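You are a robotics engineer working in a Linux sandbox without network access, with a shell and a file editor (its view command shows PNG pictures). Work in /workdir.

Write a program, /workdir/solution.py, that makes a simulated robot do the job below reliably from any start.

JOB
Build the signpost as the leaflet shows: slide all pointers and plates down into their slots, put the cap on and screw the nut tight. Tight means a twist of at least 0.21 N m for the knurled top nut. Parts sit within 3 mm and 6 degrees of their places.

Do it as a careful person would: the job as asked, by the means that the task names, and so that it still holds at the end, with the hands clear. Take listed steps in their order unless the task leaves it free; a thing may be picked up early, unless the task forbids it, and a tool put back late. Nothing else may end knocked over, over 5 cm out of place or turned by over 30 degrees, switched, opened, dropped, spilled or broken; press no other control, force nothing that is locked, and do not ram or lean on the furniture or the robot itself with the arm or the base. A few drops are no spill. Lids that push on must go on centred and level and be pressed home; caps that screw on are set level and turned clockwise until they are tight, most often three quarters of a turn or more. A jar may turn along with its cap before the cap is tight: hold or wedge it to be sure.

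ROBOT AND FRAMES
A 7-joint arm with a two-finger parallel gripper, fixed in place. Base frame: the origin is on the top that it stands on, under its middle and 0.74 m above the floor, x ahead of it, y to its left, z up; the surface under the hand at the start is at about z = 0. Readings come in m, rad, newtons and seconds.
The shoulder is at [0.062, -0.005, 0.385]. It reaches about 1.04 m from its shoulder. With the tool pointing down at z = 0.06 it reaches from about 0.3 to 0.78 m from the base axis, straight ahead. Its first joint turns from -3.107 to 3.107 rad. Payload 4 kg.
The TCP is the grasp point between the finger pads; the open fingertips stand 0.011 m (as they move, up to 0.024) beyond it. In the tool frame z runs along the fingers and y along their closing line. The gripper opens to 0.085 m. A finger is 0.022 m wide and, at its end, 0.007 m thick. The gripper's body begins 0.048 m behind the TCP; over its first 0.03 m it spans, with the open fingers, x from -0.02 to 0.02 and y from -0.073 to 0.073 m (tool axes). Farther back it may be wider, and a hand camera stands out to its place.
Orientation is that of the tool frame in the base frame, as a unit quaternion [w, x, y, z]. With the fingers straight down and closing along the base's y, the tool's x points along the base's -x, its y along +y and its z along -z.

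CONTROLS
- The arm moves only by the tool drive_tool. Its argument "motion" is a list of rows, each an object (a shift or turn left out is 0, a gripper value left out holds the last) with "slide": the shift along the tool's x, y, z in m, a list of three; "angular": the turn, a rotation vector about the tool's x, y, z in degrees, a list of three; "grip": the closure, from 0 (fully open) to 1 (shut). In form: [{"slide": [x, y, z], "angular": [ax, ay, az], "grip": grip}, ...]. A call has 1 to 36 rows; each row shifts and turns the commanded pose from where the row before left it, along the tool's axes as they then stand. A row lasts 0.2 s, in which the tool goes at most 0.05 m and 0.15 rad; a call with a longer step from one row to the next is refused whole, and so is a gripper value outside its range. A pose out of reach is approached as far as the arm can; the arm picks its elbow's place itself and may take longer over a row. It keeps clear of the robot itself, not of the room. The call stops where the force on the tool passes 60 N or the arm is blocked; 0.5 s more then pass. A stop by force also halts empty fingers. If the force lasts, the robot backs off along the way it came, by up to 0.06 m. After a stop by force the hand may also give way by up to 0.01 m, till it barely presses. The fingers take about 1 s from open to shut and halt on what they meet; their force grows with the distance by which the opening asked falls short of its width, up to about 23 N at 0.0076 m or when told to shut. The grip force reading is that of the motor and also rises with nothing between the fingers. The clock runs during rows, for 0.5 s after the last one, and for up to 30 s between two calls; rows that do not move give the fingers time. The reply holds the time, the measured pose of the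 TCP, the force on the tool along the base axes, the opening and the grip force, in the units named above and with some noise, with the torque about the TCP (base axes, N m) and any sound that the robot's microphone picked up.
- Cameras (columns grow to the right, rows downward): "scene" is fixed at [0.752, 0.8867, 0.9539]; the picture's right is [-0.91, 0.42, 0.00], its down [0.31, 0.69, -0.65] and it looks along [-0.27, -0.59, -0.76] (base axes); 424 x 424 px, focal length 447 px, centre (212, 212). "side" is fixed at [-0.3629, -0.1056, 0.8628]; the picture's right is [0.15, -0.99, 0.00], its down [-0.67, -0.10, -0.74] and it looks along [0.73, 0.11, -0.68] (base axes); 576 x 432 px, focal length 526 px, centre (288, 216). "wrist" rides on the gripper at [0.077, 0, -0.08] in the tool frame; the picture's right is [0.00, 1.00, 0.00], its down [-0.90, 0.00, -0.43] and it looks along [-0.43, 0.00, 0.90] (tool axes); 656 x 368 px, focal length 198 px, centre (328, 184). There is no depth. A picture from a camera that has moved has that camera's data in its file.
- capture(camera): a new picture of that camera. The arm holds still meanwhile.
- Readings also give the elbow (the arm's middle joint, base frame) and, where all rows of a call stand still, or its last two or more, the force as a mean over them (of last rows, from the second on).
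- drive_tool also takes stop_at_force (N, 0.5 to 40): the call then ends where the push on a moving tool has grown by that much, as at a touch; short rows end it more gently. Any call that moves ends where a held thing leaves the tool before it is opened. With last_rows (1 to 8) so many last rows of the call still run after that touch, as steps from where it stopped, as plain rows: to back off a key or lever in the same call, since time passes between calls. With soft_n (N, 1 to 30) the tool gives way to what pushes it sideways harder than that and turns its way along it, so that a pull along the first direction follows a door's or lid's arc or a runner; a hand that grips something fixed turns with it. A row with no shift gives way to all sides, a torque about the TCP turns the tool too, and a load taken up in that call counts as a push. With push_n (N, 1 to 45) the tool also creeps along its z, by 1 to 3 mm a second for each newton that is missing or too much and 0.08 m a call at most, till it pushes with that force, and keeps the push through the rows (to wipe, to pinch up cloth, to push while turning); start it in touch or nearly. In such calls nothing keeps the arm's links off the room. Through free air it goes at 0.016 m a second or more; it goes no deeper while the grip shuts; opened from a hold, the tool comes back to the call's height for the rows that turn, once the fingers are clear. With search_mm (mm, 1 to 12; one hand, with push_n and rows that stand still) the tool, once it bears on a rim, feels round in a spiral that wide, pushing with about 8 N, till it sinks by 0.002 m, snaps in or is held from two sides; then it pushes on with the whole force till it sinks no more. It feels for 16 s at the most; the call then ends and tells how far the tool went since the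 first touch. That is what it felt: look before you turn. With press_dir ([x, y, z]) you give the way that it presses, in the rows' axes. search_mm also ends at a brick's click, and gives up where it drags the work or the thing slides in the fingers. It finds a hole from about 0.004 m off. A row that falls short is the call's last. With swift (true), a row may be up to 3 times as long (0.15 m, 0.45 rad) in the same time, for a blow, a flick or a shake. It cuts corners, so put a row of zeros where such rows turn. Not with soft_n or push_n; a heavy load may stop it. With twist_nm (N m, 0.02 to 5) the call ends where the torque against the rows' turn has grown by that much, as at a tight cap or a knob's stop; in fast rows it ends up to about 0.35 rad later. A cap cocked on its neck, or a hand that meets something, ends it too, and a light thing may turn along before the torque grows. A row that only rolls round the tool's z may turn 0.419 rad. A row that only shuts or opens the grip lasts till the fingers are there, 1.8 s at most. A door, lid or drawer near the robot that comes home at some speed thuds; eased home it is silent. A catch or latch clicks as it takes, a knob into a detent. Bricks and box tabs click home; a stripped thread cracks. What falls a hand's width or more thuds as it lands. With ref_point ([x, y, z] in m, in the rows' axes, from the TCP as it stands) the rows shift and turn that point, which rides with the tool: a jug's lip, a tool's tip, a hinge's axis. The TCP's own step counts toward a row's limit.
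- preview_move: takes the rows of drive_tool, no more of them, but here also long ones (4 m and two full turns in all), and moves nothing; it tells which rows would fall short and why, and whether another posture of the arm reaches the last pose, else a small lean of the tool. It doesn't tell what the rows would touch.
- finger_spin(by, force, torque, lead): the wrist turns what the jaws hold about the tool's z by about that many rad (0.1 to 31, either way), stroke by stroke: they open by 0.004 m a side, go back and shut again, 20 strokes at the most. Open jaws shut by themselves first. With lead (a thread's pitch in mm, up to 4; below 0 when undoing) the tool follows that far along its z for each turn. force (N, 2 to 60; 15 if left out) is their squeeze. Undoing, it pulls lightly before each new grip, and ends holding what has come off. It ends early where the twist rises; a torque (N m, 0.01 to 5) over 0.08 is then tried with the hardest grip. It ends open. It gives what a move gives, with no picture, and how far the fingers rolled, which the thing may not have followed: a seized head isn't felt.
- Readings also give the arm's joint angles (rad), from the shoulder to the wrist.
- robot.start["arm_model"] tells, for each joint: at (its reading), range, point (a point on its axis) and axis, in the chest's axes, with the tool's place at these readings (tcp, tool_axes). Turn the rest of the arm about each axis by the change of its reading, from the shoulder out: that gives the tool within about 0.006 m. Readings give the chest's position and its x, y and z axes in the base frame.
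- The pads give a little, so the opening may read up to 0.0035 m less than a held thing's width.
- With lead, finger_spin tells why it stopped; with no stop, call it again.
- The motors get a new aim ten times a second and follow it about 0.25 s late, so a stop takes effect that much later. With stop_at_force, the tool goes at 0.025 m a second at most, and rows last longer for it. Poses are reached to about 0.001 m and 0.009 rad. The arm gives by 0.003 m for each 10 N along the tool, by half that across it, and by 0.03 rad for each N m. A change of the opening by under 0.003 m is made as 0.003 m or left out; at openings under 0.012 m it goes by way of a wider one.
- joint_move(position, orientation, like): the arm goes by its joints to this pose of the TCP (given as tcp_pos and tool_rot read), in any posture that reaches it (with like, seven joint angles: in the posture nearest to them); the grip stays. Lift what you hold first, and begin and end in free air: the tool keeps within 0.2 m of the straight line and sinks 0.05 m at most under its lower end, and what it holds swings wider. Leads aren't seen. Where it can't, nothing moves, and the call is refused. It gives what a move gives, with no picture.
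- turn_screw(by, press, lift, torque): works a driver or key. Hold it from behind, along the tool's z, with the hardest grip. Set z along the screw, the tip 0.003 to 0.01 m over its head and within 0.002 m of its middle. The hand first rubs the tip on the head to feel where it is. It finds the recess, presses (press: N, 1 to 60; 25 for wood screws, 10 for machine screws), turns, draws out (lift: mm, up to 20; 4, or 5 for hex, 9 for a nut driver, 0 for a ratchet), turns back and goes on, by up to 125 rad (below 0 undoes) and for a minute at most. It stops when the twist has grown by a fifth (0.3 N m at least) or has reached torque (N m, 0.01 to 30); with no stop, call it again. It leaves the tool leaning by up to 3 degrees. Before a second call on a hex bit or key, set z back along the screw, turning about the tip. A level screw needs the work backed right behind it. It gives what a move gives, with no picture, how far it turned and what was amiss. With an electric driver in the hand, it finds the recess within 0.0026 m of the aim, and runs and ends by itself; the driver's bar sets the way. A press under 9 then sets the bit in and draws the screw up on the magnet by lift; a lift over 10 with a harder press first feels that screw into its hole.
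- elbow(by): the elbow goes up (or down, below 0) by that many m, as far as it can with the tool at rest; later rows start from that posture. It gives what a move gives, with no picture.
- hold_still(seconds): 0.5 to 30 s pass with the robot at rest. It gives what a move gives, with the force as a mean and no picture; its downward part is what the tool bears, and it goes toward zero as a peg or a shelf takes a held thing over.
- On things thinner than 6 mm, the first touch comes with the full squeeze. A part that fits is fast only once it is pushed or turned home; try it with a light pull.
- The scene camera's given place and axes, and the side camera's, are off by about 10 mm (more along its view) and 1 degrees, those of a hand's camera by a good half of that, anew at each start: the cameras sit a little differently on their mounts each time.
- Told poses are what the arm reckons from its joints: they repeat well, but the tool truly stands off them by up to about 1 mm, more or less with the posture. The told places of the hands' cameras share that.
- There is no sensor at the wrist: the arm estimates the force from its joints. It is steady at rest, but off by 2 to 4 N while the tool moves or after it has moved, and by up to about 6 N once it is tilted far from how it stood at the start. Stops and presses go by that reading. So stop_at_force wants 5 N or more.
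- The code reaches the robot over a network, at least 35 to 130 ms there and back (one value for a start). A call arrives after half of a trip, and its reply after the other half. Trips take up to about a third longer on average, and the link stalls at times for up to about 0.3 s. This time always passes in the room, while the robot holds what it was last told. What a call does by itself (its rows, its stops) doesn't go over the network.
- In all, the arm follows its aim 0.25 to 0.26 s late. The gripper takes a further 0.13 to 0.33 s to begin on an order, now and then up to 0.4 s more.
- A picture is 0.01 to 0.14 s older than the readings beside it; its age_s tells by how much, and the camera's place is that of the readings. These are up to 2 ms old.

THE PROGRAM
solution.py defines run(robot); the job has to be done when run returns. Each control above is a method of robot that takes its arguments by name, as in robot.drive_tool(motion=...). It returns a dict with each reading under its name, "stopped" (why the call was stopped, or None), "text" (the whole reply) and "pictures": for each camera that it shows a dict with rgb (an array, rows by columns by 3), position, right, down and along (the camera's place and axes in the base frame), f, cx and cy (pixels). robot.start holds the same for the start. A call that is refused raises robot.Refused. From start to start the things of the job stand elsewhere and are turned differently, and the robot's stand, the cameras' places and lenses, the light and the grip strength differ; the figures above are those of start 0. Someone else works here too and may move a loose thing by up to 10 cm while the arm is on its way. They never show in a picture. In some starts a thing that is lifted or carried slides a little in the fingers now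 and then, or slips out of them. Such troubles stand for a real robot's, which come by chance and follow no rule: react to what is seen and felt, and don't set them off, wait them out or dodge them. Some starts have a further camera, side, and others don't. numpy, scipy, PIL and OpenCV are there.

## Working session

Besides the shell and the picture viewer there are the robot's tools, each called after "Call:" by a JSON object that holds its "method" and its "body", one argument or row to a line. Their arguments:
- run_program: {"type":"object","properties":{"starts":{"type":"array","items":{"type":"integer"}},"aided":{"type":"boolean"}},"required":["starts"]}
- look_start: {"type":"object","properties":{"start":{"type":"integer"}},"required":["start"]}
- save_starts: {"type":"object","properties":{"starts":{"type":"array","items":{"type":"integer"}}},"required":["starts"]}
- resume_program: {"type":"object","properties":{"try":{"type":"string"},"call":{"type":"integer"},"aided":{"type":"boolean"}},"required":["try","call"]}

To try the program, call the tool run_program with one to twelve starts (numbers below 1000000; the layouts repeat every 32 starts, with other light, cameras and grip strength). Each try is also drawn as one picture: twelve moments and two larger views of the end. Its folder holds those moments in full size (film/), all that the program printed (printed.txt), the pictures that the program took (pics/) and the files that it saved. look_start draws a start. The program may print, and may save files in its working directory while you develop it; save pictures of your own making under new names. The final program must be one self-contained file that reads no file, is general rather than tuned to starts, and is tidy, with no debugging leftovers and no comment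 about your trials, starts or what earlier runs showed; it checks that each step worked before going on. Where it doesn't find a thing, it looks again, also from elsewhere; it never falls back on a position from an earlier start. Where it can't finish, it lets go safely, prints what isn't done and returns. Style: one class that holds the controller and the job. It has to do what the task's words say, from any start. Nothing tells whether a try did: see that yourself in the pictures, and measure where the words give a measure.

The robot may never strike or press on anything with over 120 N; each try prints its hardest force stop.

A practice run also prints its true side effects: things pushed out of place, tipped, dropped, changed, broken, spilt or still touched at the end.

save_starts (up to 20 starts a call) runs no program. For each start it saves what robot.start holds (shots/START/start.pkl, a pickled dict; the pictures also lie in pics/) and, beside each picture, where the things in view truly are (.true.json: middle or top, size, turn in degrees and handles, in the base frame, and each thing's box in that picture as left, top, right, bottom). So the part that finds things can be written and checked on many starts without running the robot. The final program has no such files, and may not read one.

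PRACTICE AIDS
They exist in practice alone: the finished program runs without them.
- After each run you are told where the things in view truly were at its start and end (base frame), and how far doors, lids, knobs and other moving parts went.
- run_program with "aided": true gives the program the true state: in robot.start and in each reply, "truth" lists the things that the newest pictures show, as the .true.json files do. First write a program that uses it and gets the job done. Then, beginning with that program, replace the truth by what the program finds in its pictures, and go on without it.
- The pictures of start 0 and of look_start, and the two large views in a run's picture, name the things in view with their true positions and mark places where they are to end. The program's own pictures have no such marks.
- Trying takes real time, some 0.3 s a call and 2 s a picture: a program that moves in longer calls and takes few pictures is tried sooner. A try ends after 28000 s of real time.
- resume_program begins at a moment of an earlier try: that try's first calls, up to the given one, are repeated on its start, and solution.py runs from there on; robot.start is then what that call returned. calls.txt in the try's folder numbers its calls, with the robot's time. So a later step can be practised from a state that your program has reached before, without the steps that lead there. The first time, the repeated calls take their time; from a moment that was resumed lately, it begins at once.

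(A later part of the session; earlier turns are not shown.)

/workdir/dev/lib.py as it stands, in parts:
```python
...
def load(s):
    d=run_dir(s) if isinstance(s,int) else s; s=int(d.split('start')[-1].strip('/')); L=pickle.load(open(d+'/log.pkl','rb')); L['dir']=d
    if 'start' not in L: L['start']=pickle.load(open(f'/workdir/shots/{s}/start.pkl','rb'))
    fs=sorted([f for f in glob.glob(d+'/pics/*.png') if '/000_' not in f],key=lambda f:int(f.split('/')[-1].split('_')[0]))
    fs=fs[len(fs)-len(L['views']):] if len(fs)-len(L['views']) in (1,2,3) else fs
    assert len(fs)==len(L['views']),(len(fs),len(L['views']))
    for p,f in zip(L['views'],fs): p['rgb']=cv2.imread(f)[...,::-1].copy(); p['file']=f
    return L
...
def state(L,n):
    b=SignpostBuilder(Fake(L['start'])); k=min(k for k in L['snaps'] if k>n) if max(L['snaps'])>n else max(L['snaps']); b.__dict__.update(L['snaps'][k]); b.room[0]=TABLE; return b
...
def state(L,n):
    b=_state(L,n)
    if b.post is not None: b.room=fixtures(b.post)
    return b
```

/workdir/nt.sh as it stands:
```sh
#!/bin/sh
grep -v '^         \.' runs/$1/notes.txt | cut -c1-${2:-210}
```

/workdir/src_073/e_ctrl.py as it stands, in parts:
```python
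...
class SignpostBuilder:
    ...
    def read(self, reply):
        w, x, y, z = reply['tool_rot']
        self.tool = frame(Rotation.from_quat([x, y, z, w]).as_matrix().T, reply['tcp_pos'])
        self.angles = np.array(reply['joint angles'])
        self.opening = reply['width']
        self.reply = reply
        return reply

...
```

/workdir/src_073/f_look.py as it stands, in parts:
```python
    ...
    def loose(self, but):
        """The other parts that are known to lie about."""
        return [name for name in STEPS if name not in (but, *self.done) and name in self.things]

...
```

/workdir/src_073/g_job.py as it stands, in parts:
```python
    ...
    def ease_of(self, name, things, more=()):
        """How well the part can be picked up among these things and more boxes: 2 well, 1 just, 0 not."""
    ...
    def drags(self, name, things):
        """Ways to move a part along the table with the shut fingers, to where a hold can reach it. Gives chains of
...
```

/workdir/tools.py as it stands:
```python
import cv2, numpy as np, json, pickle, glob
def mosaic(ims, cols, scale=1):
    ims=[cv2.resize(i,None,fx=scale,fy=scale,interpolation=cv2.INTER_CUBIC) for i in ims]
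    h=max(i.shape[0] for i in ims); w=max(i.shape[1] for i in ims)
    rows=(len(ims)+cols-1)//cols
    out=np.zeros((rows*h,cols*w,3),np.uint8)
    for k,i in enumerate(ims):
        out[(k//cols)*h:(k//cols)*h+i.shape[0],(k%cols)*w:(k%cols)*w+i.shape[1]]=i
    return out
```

View /workdir/runs/073_start218/film.png

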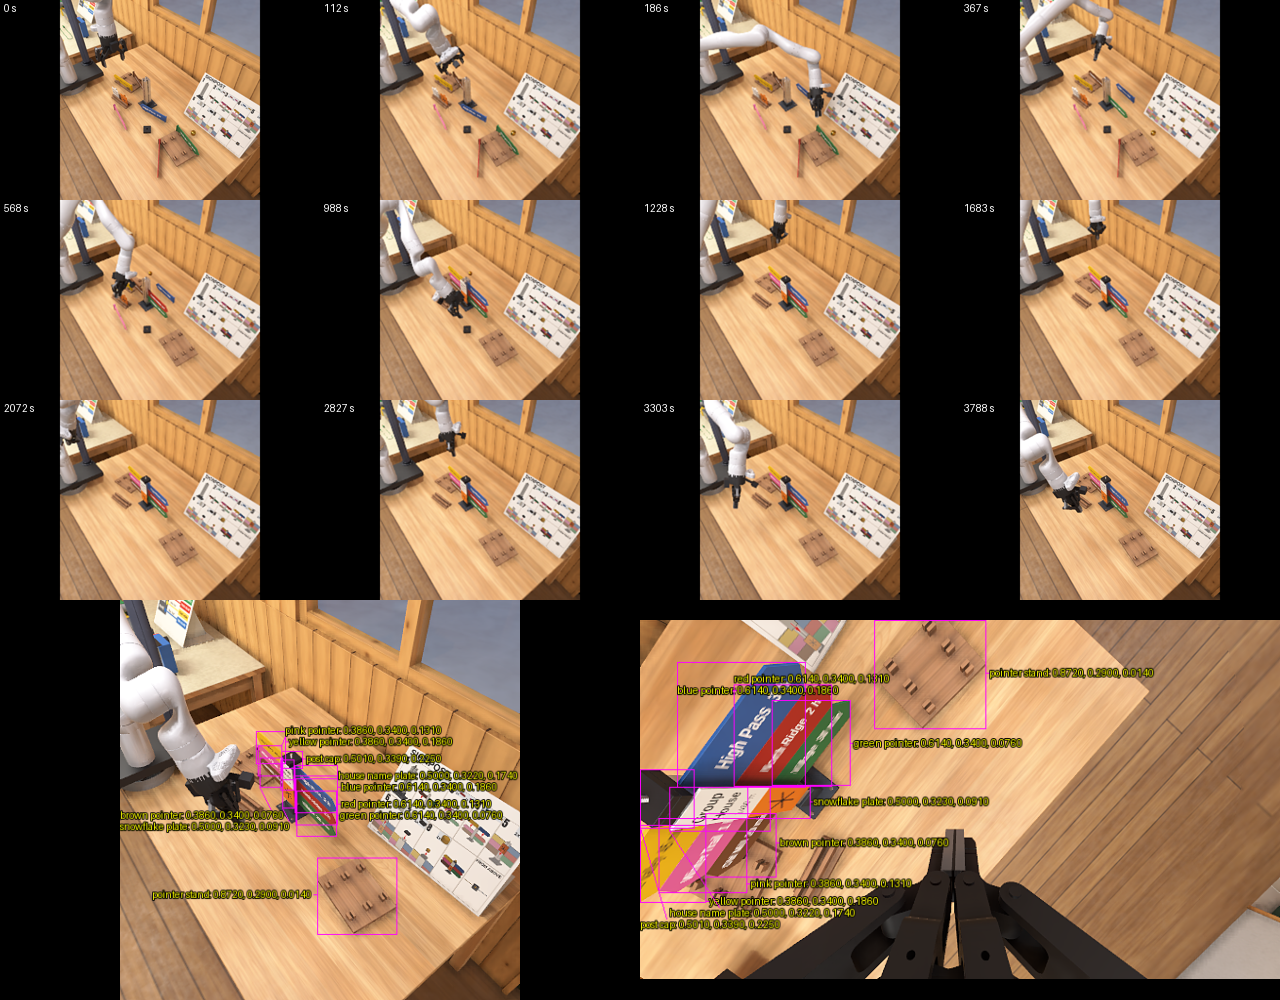

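```bash
cd /workdir; export OMP_NUM_THREADS=1; python - <<'E'
exec(open('dev/lib.py').read())
L=pickle.load(open('runs/073_start218/log.pkl','rb')); S=L['snaps']
for k in sorted(S):
    if 560<k<571: print(k,S[k]['tool'][:3,3].round(3),S[k]['tool'][:3,2].round(2),S[k]['opening'])
print(S[562]['things']['knurled top nut'][:3,3],S[562]['post'][:3,3])
for p in L['views']:
    t=[t for t in p['truth'] or [] if t['name']=='knurled top nut']
    if t and 550<p['n']<760: print(p['n'],p['reply']['clock'],t[0]['centre'],t[0]['tilt'])
E
grep -E '^(56[0-9]) ' runs/073_start218/calls.txt; ./nt.sh 073_start221 200 | sed -n '/locate green/,/height brown/p'; ./nt.sh 073_start223 200 | sed -n '/locate red/,/height red/p'
```

```text
561 [0.251 0.54  0.026] [ 0. -0. -1.] 0.0471
562 [0.251 0.54  0.027] [-0. -0. -1.] 0.0301
563 [0.25  0.54  0.071] [ 0. -0. -1.] 0.0301
564 [0.305 0.524 0.118] [-0.   -0.01 -1.  ] 0.0301
565 [0.355 0.501 0.166] [ 0. -0. -1.] 0.0301
566 [0.401 0.47  0.215] [-0. -0. -1.] 0.0301
567 [0.441 0.431 0.265] [ 0. -0. -1.] 0.0301
568 [0.473 0.386 0.316] [-0.    0.01 -1.  ] 0.0
569 [0.472 0.386 0.346] [-0.    0.01 -1.  ] 0.0
570 [0.423 0.421 0.165] [-0.02 -0.18 -0.98] 0.0
[0.25037437 0.53998006 0.00048824] [0.4999895 0.3394799 0.       ]
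553 1046.4 [0.25, 0.54, 0.013] 0
555 1050.7 [0.25, 0.54, 0.013] 0
558 1057.9 [0.25, 0.54, 0.013] 0
571 1107.7 [0.708, 0.787, 0.013] 82
573 1111.3 [0.708, 0.787, 0.013] 82
575 1114.8 [0.708, 0.787, 0.013] 82
581 1127.3 [0.708, 0.787, 0.013] 82
584 1132.7 [0.708, 0.787, 0.013] 82
586 1135.2 [0.708, 0.787, 0.013] 82
589 1140.5 [0.708, 0.787, 0.013] 82
594 1150.2 [0.708, 0.787, 0.013] 82
598 1157.1 [0.708, 0.787, 0.013] 82
600 1160.2 [0.708, 0.787, 0.013] 82
602 1163.5 [0.708, 0.787, 0.013] 82
604 1166.6 [0.708, 0.787, 0.013] 82
607 1172.8 [0.708, 0.787, 0.013] 82
609 1175.3 [0.708, 0.787, 0.013] 82
611 1179.8 [0.708, 0.787, 0.013] 82
617 1192.5 [0.708, 0.787, 0.013] 82
620 1197.8 [0.708, 0.787, 0.013] 82
622 1200.4 [0.708, 0.787, 0.013] 82
624 1204.9 [0.708, 0.787, 0.013] 82
628 1216.3 [0.708, 0.787, 0.013] 82
631 1222.5 [0.708, 0.787, 0.013] 82
633 1225.0 [0.708, 0.787, 0.013] 82
635 1228.2 [0.708, 0.787, 0.013] 82
639 1236.1 [0.708, 0.787, 0.013] 82
643 1242.7 [0.708, 0.787, 0.013] 82
645 1245.1 [0.708, 0.787, 0.013] 82
648 1251.4 [0.708, 0.787, 0.013] 82
655 1265.8 [0.708, 0.787, 0.013] 82
658 1271.1 [0.708, 0.787, 0.013] 82
660 1273.1 [0.708, 0.787, 0.013] 82
662 1276.7 [0.708, 0.787, 0.013] 82
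665 1284.8 [0.708, 0.787, 0.013] 82
668 1290.5 [0.708, 0.787, 0.013] 82
670 1292.5 [0.708, 0.787, 0.013] 82
672 1296.0 [0.708, 0.787, 0.013] 82
675 1301.4 [0.708, 0.787, 0.013] 82
678 1306.7 [0.708, 0.787, 0.013] 82
680 1309.7 [0.708, 0.787, 0.013] 82
683 1315.1 [0.708, 0.787, 0.013] 82
688 1327.9 [0.708, 0.787, 0.013] 82
691 1333.4 [0.708, 0.787, 0.013] 82
693 1335.9 [0.708, 0.787, 0.013] 82
695 1340.0 [0.708, 0.787, 0.013] 82
701 1355.5 [0.708, 0.787, 0.013] 82
705 1362.4 [0.708, 0.787, 0.013] 82
707 1365.3 [0.708, 0.787, 0.013] 82
710 1370.5 [0.708, 0.787, 0.013] 82
714 1377.7 [0.708, 0.787, 0.013] 82
717 1382.9 [0.708, 0.787, 0.013] 82
719 1385.6 [0.708, 0.787, 0.013] 82
722 1391.3 [0.708, 0.787, 0.013] 82
727 1399.9 [0.708, 0.787, 0.013] 82
730 1405.8 [0.708, 0.787, 0.013] 82
732 1408.5 [0.708, 0.787, 0.013] 82
734 1412.4 [0.708, 0.787, 0.013] 82
736 1415.4 [0.708, 0.787, 0.013] 82
739 1421.5 [0.708, 0.787, 0.013] 82
741 1424.0 [0.708, 0.787, 0.013] 82
743 1427.3 [0.708, 0.787, 0.013] 82
748 1437.9 [0.708, 0.787, 0.013] 82
751 1443.3 [0.708, 0.787, 0.013] 82
753 1446.0 [0.708, 0.787, 0.013] 82
756 1451.7 [0.708, 0.787, 0.013] 82
560 1061.9 s drive_tool
561 1063.4 s drive_tool
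562 1065.8 s drive_tool
563 1067.2 s joint_move
564 1068.3 s joint_move
565 1069.5 s joint_move
566 1070.7 s joint_move
567 1072.1 s joint_move
568 1073.8 s drive_tool
569 1106.7 s joint_move
[ 199| 559] 72 locate green pointer d[ 0  0 -1] yaw-0 tilt1/0 0.83 0.60/0.39
[ 216| 574] 80  picked (x125 z19 l10*) last [0.86, 1, 0.82]
[ 225| 594] 87  gauge (x125 z19 l10*) w 0.0039 [ 0.5  0.2 -0.3 -0.  -0.   0.1] d[1 1 0] yaw0 tilt0/0 m 0.91
[ 231| 599] call 89 drive_tool STOPPED stopped in row 8: the force on the tool changed by as much as was asked; the commanded pose now lies on the row's line, as far along as the tool got
[ 234| 601] 91  let go
[ 234| 601] 91  parked
[ 244| 623] 95 locate green pointer d[ 1  0 -1] yaw0 tilt0/0 0.83 0.75/0.57
[ 270| 642] 104  picked (x42 z19 l10) last [0.77, 1, 0.65]
[ 294| 667] 115  gauge (x42 z19 l10) w 0.0039 [-1.2  0.2  0.5  0.   0.1  0. ] d[1 1 3] yaw-0 tilt0/3 m 0.8
[ 302| 678] 127   steps 8 sight [0.1 0.1] [0.2 0.1] [0.2 0.1]
[ 304| 680] call 128 drive_tool STOPPED stopped in row 5: the force on the tool changed by as much as was asked; the commanded pose now lies on the row's line, as far along as the tool got
[ 309| 686] call 133 drive_tool STOPPED stopped in row 1: the held thing left the tool; the commanded pose is now the measured one
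[ 310| 687] 135 SETBACK the green pointer is not in the hand @ build fit_in gauge check_grip
[ 312| 732] 136   explored 3
[ 352| 783] 147 locate green pointer d[ 0  1 -2] yaw0 tilt91/90 0.79 0.71/0.52
[ 380| 873] call 151 drive_tool STOPPED stopped in row 4: the force on the tool changed by as much as was asked; the commanded pose now lies on the row's line, as far along as the tool got
[ 385| 879] 153 DRAGGED green pointer [0.141 0.237 0.006]
[ 385| 879] 153 SETBACK no hold on the green pointer was in reach @ build fetch pick
[ 408| 950] 158 locate green pointer d[ 0  0 -1] yaw-0 tilt91/90 0.79 0.71/0.57
[ 426| 966] 166  picked (x155 z0 l-0* edge) last [0.83, 1, 0.83]
[ 426| 979] 166   explored 3
[ 447|1004] 175  gauge (x155 z0 l-0* edge) w 0.0549 [-1.   0.1  2.8 -0.  -0.1 -0. ] d[ 0 -1 -1] yaw-23 tilt90/90 m 0.92
[ 453|1010] call 177 drive_tool STOPPED stopped in row 8: the force on the tool changed by as much as was asked; the commanded pose now lies on the row's line, as far along as the tool got
[ 456|1012] 179  let go
[ 456|1012] 179  parked
[ 464|1039] 184 locate green pointer d[ 1  0 -1] yaw177 tilt90/90 0.85 0.70/0.54
[ 486|1059] 192  picked (x42 z19 l40) last [0.85, 1, 0.82]
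[ 501|1078] 201  gauge (x42 z19 l40) w 0.0039 [-0.8  0.1  0.4 -0.   0.3  0. ] d[ 0  0 -1] yaw-0 tilt0/0 m 0.67
[ 509|1088] 212   steps 7 sight [0.1 0.1] [0.1 0.2] [0.2 0.1]
[ 520|1099] 215  let go
[ 526|1106] 219 height green pointer -2 d[1 0 2] yaw-0 tilt0/1
[ 546|1165] 224 locate brown pointer d[ 0  0 -1] yaw0 tilt0/0 0.8 0.79/0.57
[ 566|1186] 231  picked (x90 z19 l20*) last [0.57, 1, 0.8]
[ 577|1213] 239  gauge (x90 z19 l20*) w 0.0039 [ 0.5  0.1 -0.6  0.   0.2  0.1] d[1 0 0] yaw-0 tilt0/0 m 0.83
[ 583|1219] call 241 drive_tool STOPPED stopped in row 8: the force on the tool changed by as much as was asked; the commanded pose now lies on the row's line, as far along as the tool got
[ 586|1221] 243  let go
[ 586|1221] 243  parked
[ 594|1239] 247 locate brown pointer d[ 1 -1 -1] yaw-0 tilt0/0 0.8 0.80/0.57
[ 611|1255] 254  picked (x55 z25 l-20) last [0.51, 1, 0.82]
[ 619|1267] 262  gauge (x55 z25 l-20) w 0.0039 [-1.1  0.2 -0.4  0.   1.   0.1] d[ 0 -1  3] yaw-0 tilt1/2 m 0.84
[ 630|1280] 276   steps 10 sight [0.4 0.1] [0.1 0.1] [0.2 0.3]
[ 632|1282] call 277 drive_tool STOPPED stopped in row 7: the force on the tool changed by as much as was asked; the commanded pose now lies on the row's line, as far along as the tool got
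[ 639|1293] 284  gauge (x55 z25 l-20) w 0.0039 [-1.1  0.2 -0.4  0.   1.1  0.1] d[1 0 3] yaw-0 tilt0/2 m 0.84
[ 649|1306] 297   steps 9 sight [0.1 0.5] [0.2 0.3] [0.4 0.3]
[ 651|1308] call 298 drive_tool STOPPED stopped in row 7: the force on the tool changed by as much as was asked; the commanded pose now lies on the row's line, as far along as the tool got
[ 665|1336] 307  gauge (x55 z25 l-20) w 0.0039 [-1.2  0.   0.6 -0.2  5.3  0.1] d[0 1 6] yaw-0 tilt4/8 m 0.71
[ 671|1343] call 309 drive_tool STOPPED stopped in row 8: the force on the tool changed by as much as was asked; the commanded pose now lies on the row's line, as far along as the tool got
[ 674|1345] 311  let go
[ 674|1345] 311  parked
[ 674|1345] 311 SETBACK the brown pointer would not go in @ build fit_in
[ 693|1387] 316 locate brown pointer d[ 1  1 -1] yaw-0 tilt0/0 0.8 0.80/0.56
[ 716|1406] 325  picked (x55 z25 l-20) last [0.42, 1, 0.81]
[ 725|1419] 334  gauge (x55 z25 l-20) w 0.0039 [-0.5  0.2  0.2  0.  -0.3  0.1] d[1 0 0] yaw-0 tilt0/0 m 0.9
[ 734|1429] 346   steps 8 sight [0.1 0.3] [0.1 0.2] [0.4 0.3]
[ 741|1435] 349  let go
[ 747|1440] 353 height brown pointer -2 d[0 0 2] yaw-0 tilt0/1
[ 383| 752] 167 locate red pointer d[ 1  0 -1] yaw0 tilt0/0 0.8 0.79/0.55
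[ 411| 774] 176  picked (x42 z19 l-0) last [0.8, 1, 0.67]
[ 416| 782] call 182 drive_tool STOPPED stopped in row 1: the held thing left the tool; the commanded pose is now the measured one
[ 418| 784] 184 SETBACK the red pointer is not in the hand @ build fit_in gauge check_grip
[ 462|1990] 190 locate red pointer d[-1 -2  1] yaw-0 tilt91/90 0.59 0.79/0.52
[ 501|2068] call 194 drive_tool STOPPED stopped in row 5: the force on the tool changed by as much as was asked; the commanded pose now lies on the row's line, as far along as the tool got
[ 506|2073] 196 SETBACK the arm stopped: it fell short @ build fetch pick drag move
[ 522|2099] 201 locate red pointer d[ 0 -2 -2] yaw0 tilt90/90 0.75 0.80/0.56
[ 543|2114] 209  picked (x75 z0 l-0* edge) last [0.8, 1, 0.79]
[ 566|2143] 220  gauge (x75 z0 l-0* edge) w 0.0548 [-1.8 -0.1  1.6  0.1 -0.2  0.1] d[ 0  1 -2] yaw-53 tilt90/90 m 0.85
[ 575|2150] 224  let go
[ 575|2150] 224  parked
[ 590|2163] 232 locate red pointer d[-1  0 -1] yaw-54 tilt90/90 0.82 0.81/0.61
[ 610|2177] 240  picked (x125 z19 l50*) last [0.82, 1, 0.72]
[ 626|2197] 248  gauge (x125 z19 l50*) w 0.004 [ 6.5  0.1 11.9 -0.1  0.1 -0. ] d[-3 -4 -4] yaw-0 tilt0/0 m 0.84
[ 635|2203] 252  let go
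[ 635|2203] 252  parked
[ 645|2214] 257 locate red pointer d[-2 -1 -1] yaw-0 tilt1/0 0.8 0.78/0.54
[ 661|2227] 264  picked (x42 z19 l-0) last [0.8, 1, 0.71]
[ 672|2241] 273  gauge (x42 z19 l-0) w 0.004 [-2.4  0.   1.6 -0.1  4.1  0. ] d[ 1  0 -2] yaw-0 tilt4/4 m 0.76
[ 682|2253] 285   steps 8 sight [0.3 0.1] [ 0.2 -0. ] [0.3 0.1]
[ 690|2260] 288  let go
[ 696|2264] 291 height red pointer -2 d[ 0 -1  2] yaw-0 tilt0/1
```

```bash
cd /workdir; export OMP_NUM_THREADS=1; grep -E '^(18[0-9]|19[0-1]) ' runs/073_start223/calls.txt; cat > tmp/prof.py <<'E'
exec(open('dev/lib.py').read())
L=pickle.load(open('runs/073_start223/log.pkl','rb')); b=state(L,184); n='red pointer'; b.held=None
print(b.things[n].round(3),b.done,b.post[:3,3]); print(len(b.loose(n)))
t=time.time(); print('ease',b.ease_of(n,b.things),time.time()-t)
import cProfile,pstats
pr=cProfile.Profile(); pr.enable(); t=time.time(); r=b.drags(n,b.things); pr.disable(); print('drags',bool(r),time.time()-t)
pstats.Stats(pr).sort_stats('cumtime').print_stats(14)
E
timeout 500 python tmp/prof.py; for d in runs/073_*; do python - $d <<'E'
import re,sys
T=[(int(m.group(1)),int(m.group(2)),l[:90]) for l in open(sys.argv[1]+'/notes.txt') for m in [re.match(r'\[ *(\d+)\| *(\d+)\]',l)] if m]
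g=sorted(((b[1]-a[1],b[2].strip()) for a,b in zip(T,T[1:])),reverse=True)[:2]; print(sys.argv[1][5:],T[-1][1],g)
E
done
```

```text
180 415.6 s drive_tool
181 415.7 s capture
182 416.4 s drive_tool
183 416.5 s capture
184 417.5 s drive_tool
185 419.3 s drive_tool
186 454.9 s joint_move
187 455.0 s capture
188 459.8 s joint_move
189 461.7 s joint_move
190 461.8 s capture
191 492.6 s drive_tool
[[ 0.708 -0.706  0.     0.546]
 [ 0.706  0.708  0.     0.248]
 [ 0.     0.     1.     0.033]
 [ 0.     0.     0.     1.   ]] ['green pointer', 'brown pointer'] [0.53733969 0.239385   0.        ]
7
ease 0 0.6544075012207031
drags False 60.7818329334259
         3016376 function calls (3016368 primitive calls) in 60.772 seconds

   Ordered by: cumulative time
   List reduced from 235 to 14 due to restriction <14>

   ncalls  tottime  percall  cumtime  percall filename:lineno(function)
        1    0.091    0.091   60.771   60.771 <string>:1872(drags)
     7421    6.849    0.001   57.667    0.008 <string>:1122(gaps)
     2305    0.022    0.000   54.902    0.024 <string>:1281(hand_gap)
   180296    8.326    0.000   47.496    0.000 <string>:1124(distance)
       63    0.003    0.000   41.554    0.660 <string>:1841(ease_of)
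       63    0.164    0.003   40.402    0.641 <string>:1755(pick_costs)
   569712   33.159    0.000   33.159    0.000 {method 'reduce' of 'numpy.ufunc' objects}
   188637    0.100    0.000   21.817    0.000 {method 'max' of 'numpy.ndarray' objects}
   181020    0.100    0.000    9.077    0.000 {method 'sum' of 'numpy.ndarray' objects}
   180621    8.320    0.000    8.367    0.000 <string>:58(apply)
     7316    0.526    0.000    1.547    0.000 <string>:1137(carried)


073_start216 2005 [(276, '[  72| 359] 29 survey | yello 0.25 d[-1 -2 -1] yaw-1 tilt90/90 | house 0.41 d[-1  0  2] ya'), (65, '[1256|1870] 637  screw False')]
073_start217 1926 [(284, '[  59| 360] 23 survey | red p 0.15 d[1 1 1] yaw-0 tilt1/0'), (73, '[ 493| 922] 196 locate red pointer d[1 1 1] yaw0 tilt1/0 0.82 0.78/0.57')]
073_start218 4271 [(278, '[  47| 362] 22 survey | secon 0.35 [869. 267.  14.]'), (144, '[1135|1910] 586 survey | knurl 0.00 None')]
073_start219 1881 [(282, '[  46| 347] 22 survey'), (73, '[ 419| 885] 188 locate red pointer d[ 0  0 -1] yaw-0 tilt0/0 0.84 0.74/0.48')]
073_start220 1761 [(273, '[  54| 345] 24 survey | house 0.43 d[-1  0 -1] yaw-0 tilt1/0 | secon 0.41 [884. 427.  14.]'), (78, '[1090|1679] 539  screw False')]
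073_start221 2325 [(308, '[  56| 376] 24 survey | brown 0.13 d[ -2   9 -14] yaw177 tilt4/0'), (90, '[ 380| 873] call 151 drive_tool STOPPED stopped in row 4: the force on the tool changed by')]
073_start222 1730 [(297, '[  48| 377] 23 survey | house 0.35 d[ 3 -5  2] yaw-1 tilt5/0 | brown 0.37 d[-2 -5 -5] yaw-'), (77, '[ 999|1646] 482  screw False')]
073_start223 3358 [(1206, '[ 462|1990] 190 locate red pointer d[-1 -2  1] yaw-0 tilt91/90 0.59 0.79/0.52'), (269, '[  52| 335] 23 survey')]
073_start239 1760 [(273, '[  44| 348] 21 survey'), (82, '[ 967|1590] 505  screw False')]
073_start243 2209 [(274, '[  51| 346] 24 survey | secon 0.43 [244.  45.  14.]'), (142, '[ 404| 887] 169 locate brown pointer d[0 0 0] yaw-0 tilt83/83 0.8 0.81/0.62')]
073_start244 1854 [(259, '[  67| 338] 29 survey'), (72, '[1114|1718] 560  screw False')]
073_start273 2084 [(279, '[  48| 349] 22 survey'), (152, '[ 608|1281] 290 DRAGGED blue pointer [ 0.669 -0.623  0.037]')]
```

```bash
cd /workdir && ls && wc -l src/*.py && grep -n "def gaps" -A60 src/d_arm.py
```

```text
__pycache__
dev
mk.sh
nt.sh
pics
runs
sb.sh
shots
solution.py
src
src_022
src_023
src_029
src_030
src_030pre
src_033
src_034
src_052
src_056
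src_058
src_063
src_066
src_067
src_070
src_073
start0
tmp
tools.py
v.png
   141 src/a_geom.py
   330 src/b_things.py
   572 src/c_vision.py
   136 src/d_arm.py
   265 src/e_ctrl.py
   307 src/f_look.py
   470 src/g_job.py
  2221 total
79:def gaps(balls, boxes):
80-    """For rows of balls: each row's least gap to any of the boxes, up to FAR."""
81-    def distance(points, obstacle):
82-        out = np.abs(apply(obstacle.local, points)) - obstacle.half
83-        return np.sqrt((np.maximum(out, 0) ** 2).sum(-1)) + np.minimum(out.max(-1), 0)
84-    middle = balls[..., :3].mean(1)
85-    size = (np.linalg.norm(balls[..., :3] - middle[:, None], axis=2) + balls[..., 3]).max(1)
86-    least = np.full(len(balls), FAR)
87-    for obstacle in boxes:
88-        near = distance(middle, obstacle) - size < least
89-        if near.any():
90-            least[near] = np.minimum(least[near], (distance(balls[near, :, :3], obstacle) - balls[near, :, 3]).min(1))
91-    return least
92-
93-
94-def carried(poses, balls):
95-    """Balls of the tool frame, placed at each of the poses."""
96-    centres = apply_each(poses, balls[:, :3])
97-    return np.concatenate([centres, np.broadcast_to(balls[:, 3:], (*centres.shape[:2], 1))], 2)
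98-
99-
100-def arm_balls(points):
101-    """The arm as balls, from its joints' points; the first six are the upper arm and the elbow."""
102-    links = [(1, 3, s, 0.058) for s in (0.2, 0.36, 0.52, 0.68, 0.84)] + [(3, 5, 0, 0.072)]
103-    links += [(3, 5, s, 0.052) for s in (0.2, 0.4, 0.6, 0.8)] + [(5, 6, 0, 0.057)]
104-    links += [(5, 6, s, 0.045) for s in (0.25, 0.5, 0.75)]
105-    a, b, share, radius = np.array(links).T
106-    centres = points[:, a.astype(int)] * (1 - share[:, None]) + points[:, b.astype(int)] * share[:, None]
107-    return np.concatenate([centres, np.broadcast_to(radius[:, None], (*centres.shape[:2], 1))], 2)
108-
109-
110-FAR = 0.08
111-ROBOT_STAND = [box(np.eye(4), (-105, -145, 0), (120, 225, 103)), box(np.eye(4), (-85, 145, 0), (-15, 215, 900)),
112-               box(np.eye(4), (-85, 125, 775), (50, 235, 900))]         # its plate, its mast and the mast's head
113-ROBOT_COLUMN = box(np.eye(4), (5, -55, 0), (115, 55, 440))
114-TABLE = box(np.eye(4), (-3000, -3000, -1000), (3000, 3000, 0))
115-
116-
117-def fixtures(post):
118-    """The table, the wall behind it with its window frame, and the post."""
119-    wall = [((-2000, 458, 0), (2000, 1000, 2000)), ((-2000, 430, 280), (2000, 1000, 2000))]
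120-    return [TABLE] + [box(post, *bounds) for bounds in wall + BULK['post']]
121-
122-
123-def stance_costs(kind):
124-    """For each stance and hold: what it costs to set the part down so from that hold."""
125-    holds, costs = HOLDS[kind], []
126-    for stance, cost in STANCES[kind]:
127-        gap = np.zeros(len(holds.gape))
128-        for gape in np.unique(holds.gape):
129-            rows = holds.gape == gape
130-            gap[rows] = gaps(carried(stance @ holds.grip[rows], hand_balls(gape)), [TABLE])
131-        slant = np.arccos(-(stance @ holds.grip)[:, 2, 2].clip(-1, 1))
132-        costs.append(np.where((gap > 0.001) & (slant < 1.65), cost + 0.3 * slant, np.inf))
133-    return np.array(costs)
134-
135-
136-SETTING_DOWN = {kind: stance_costs(kind) for kind in STANCES}
```

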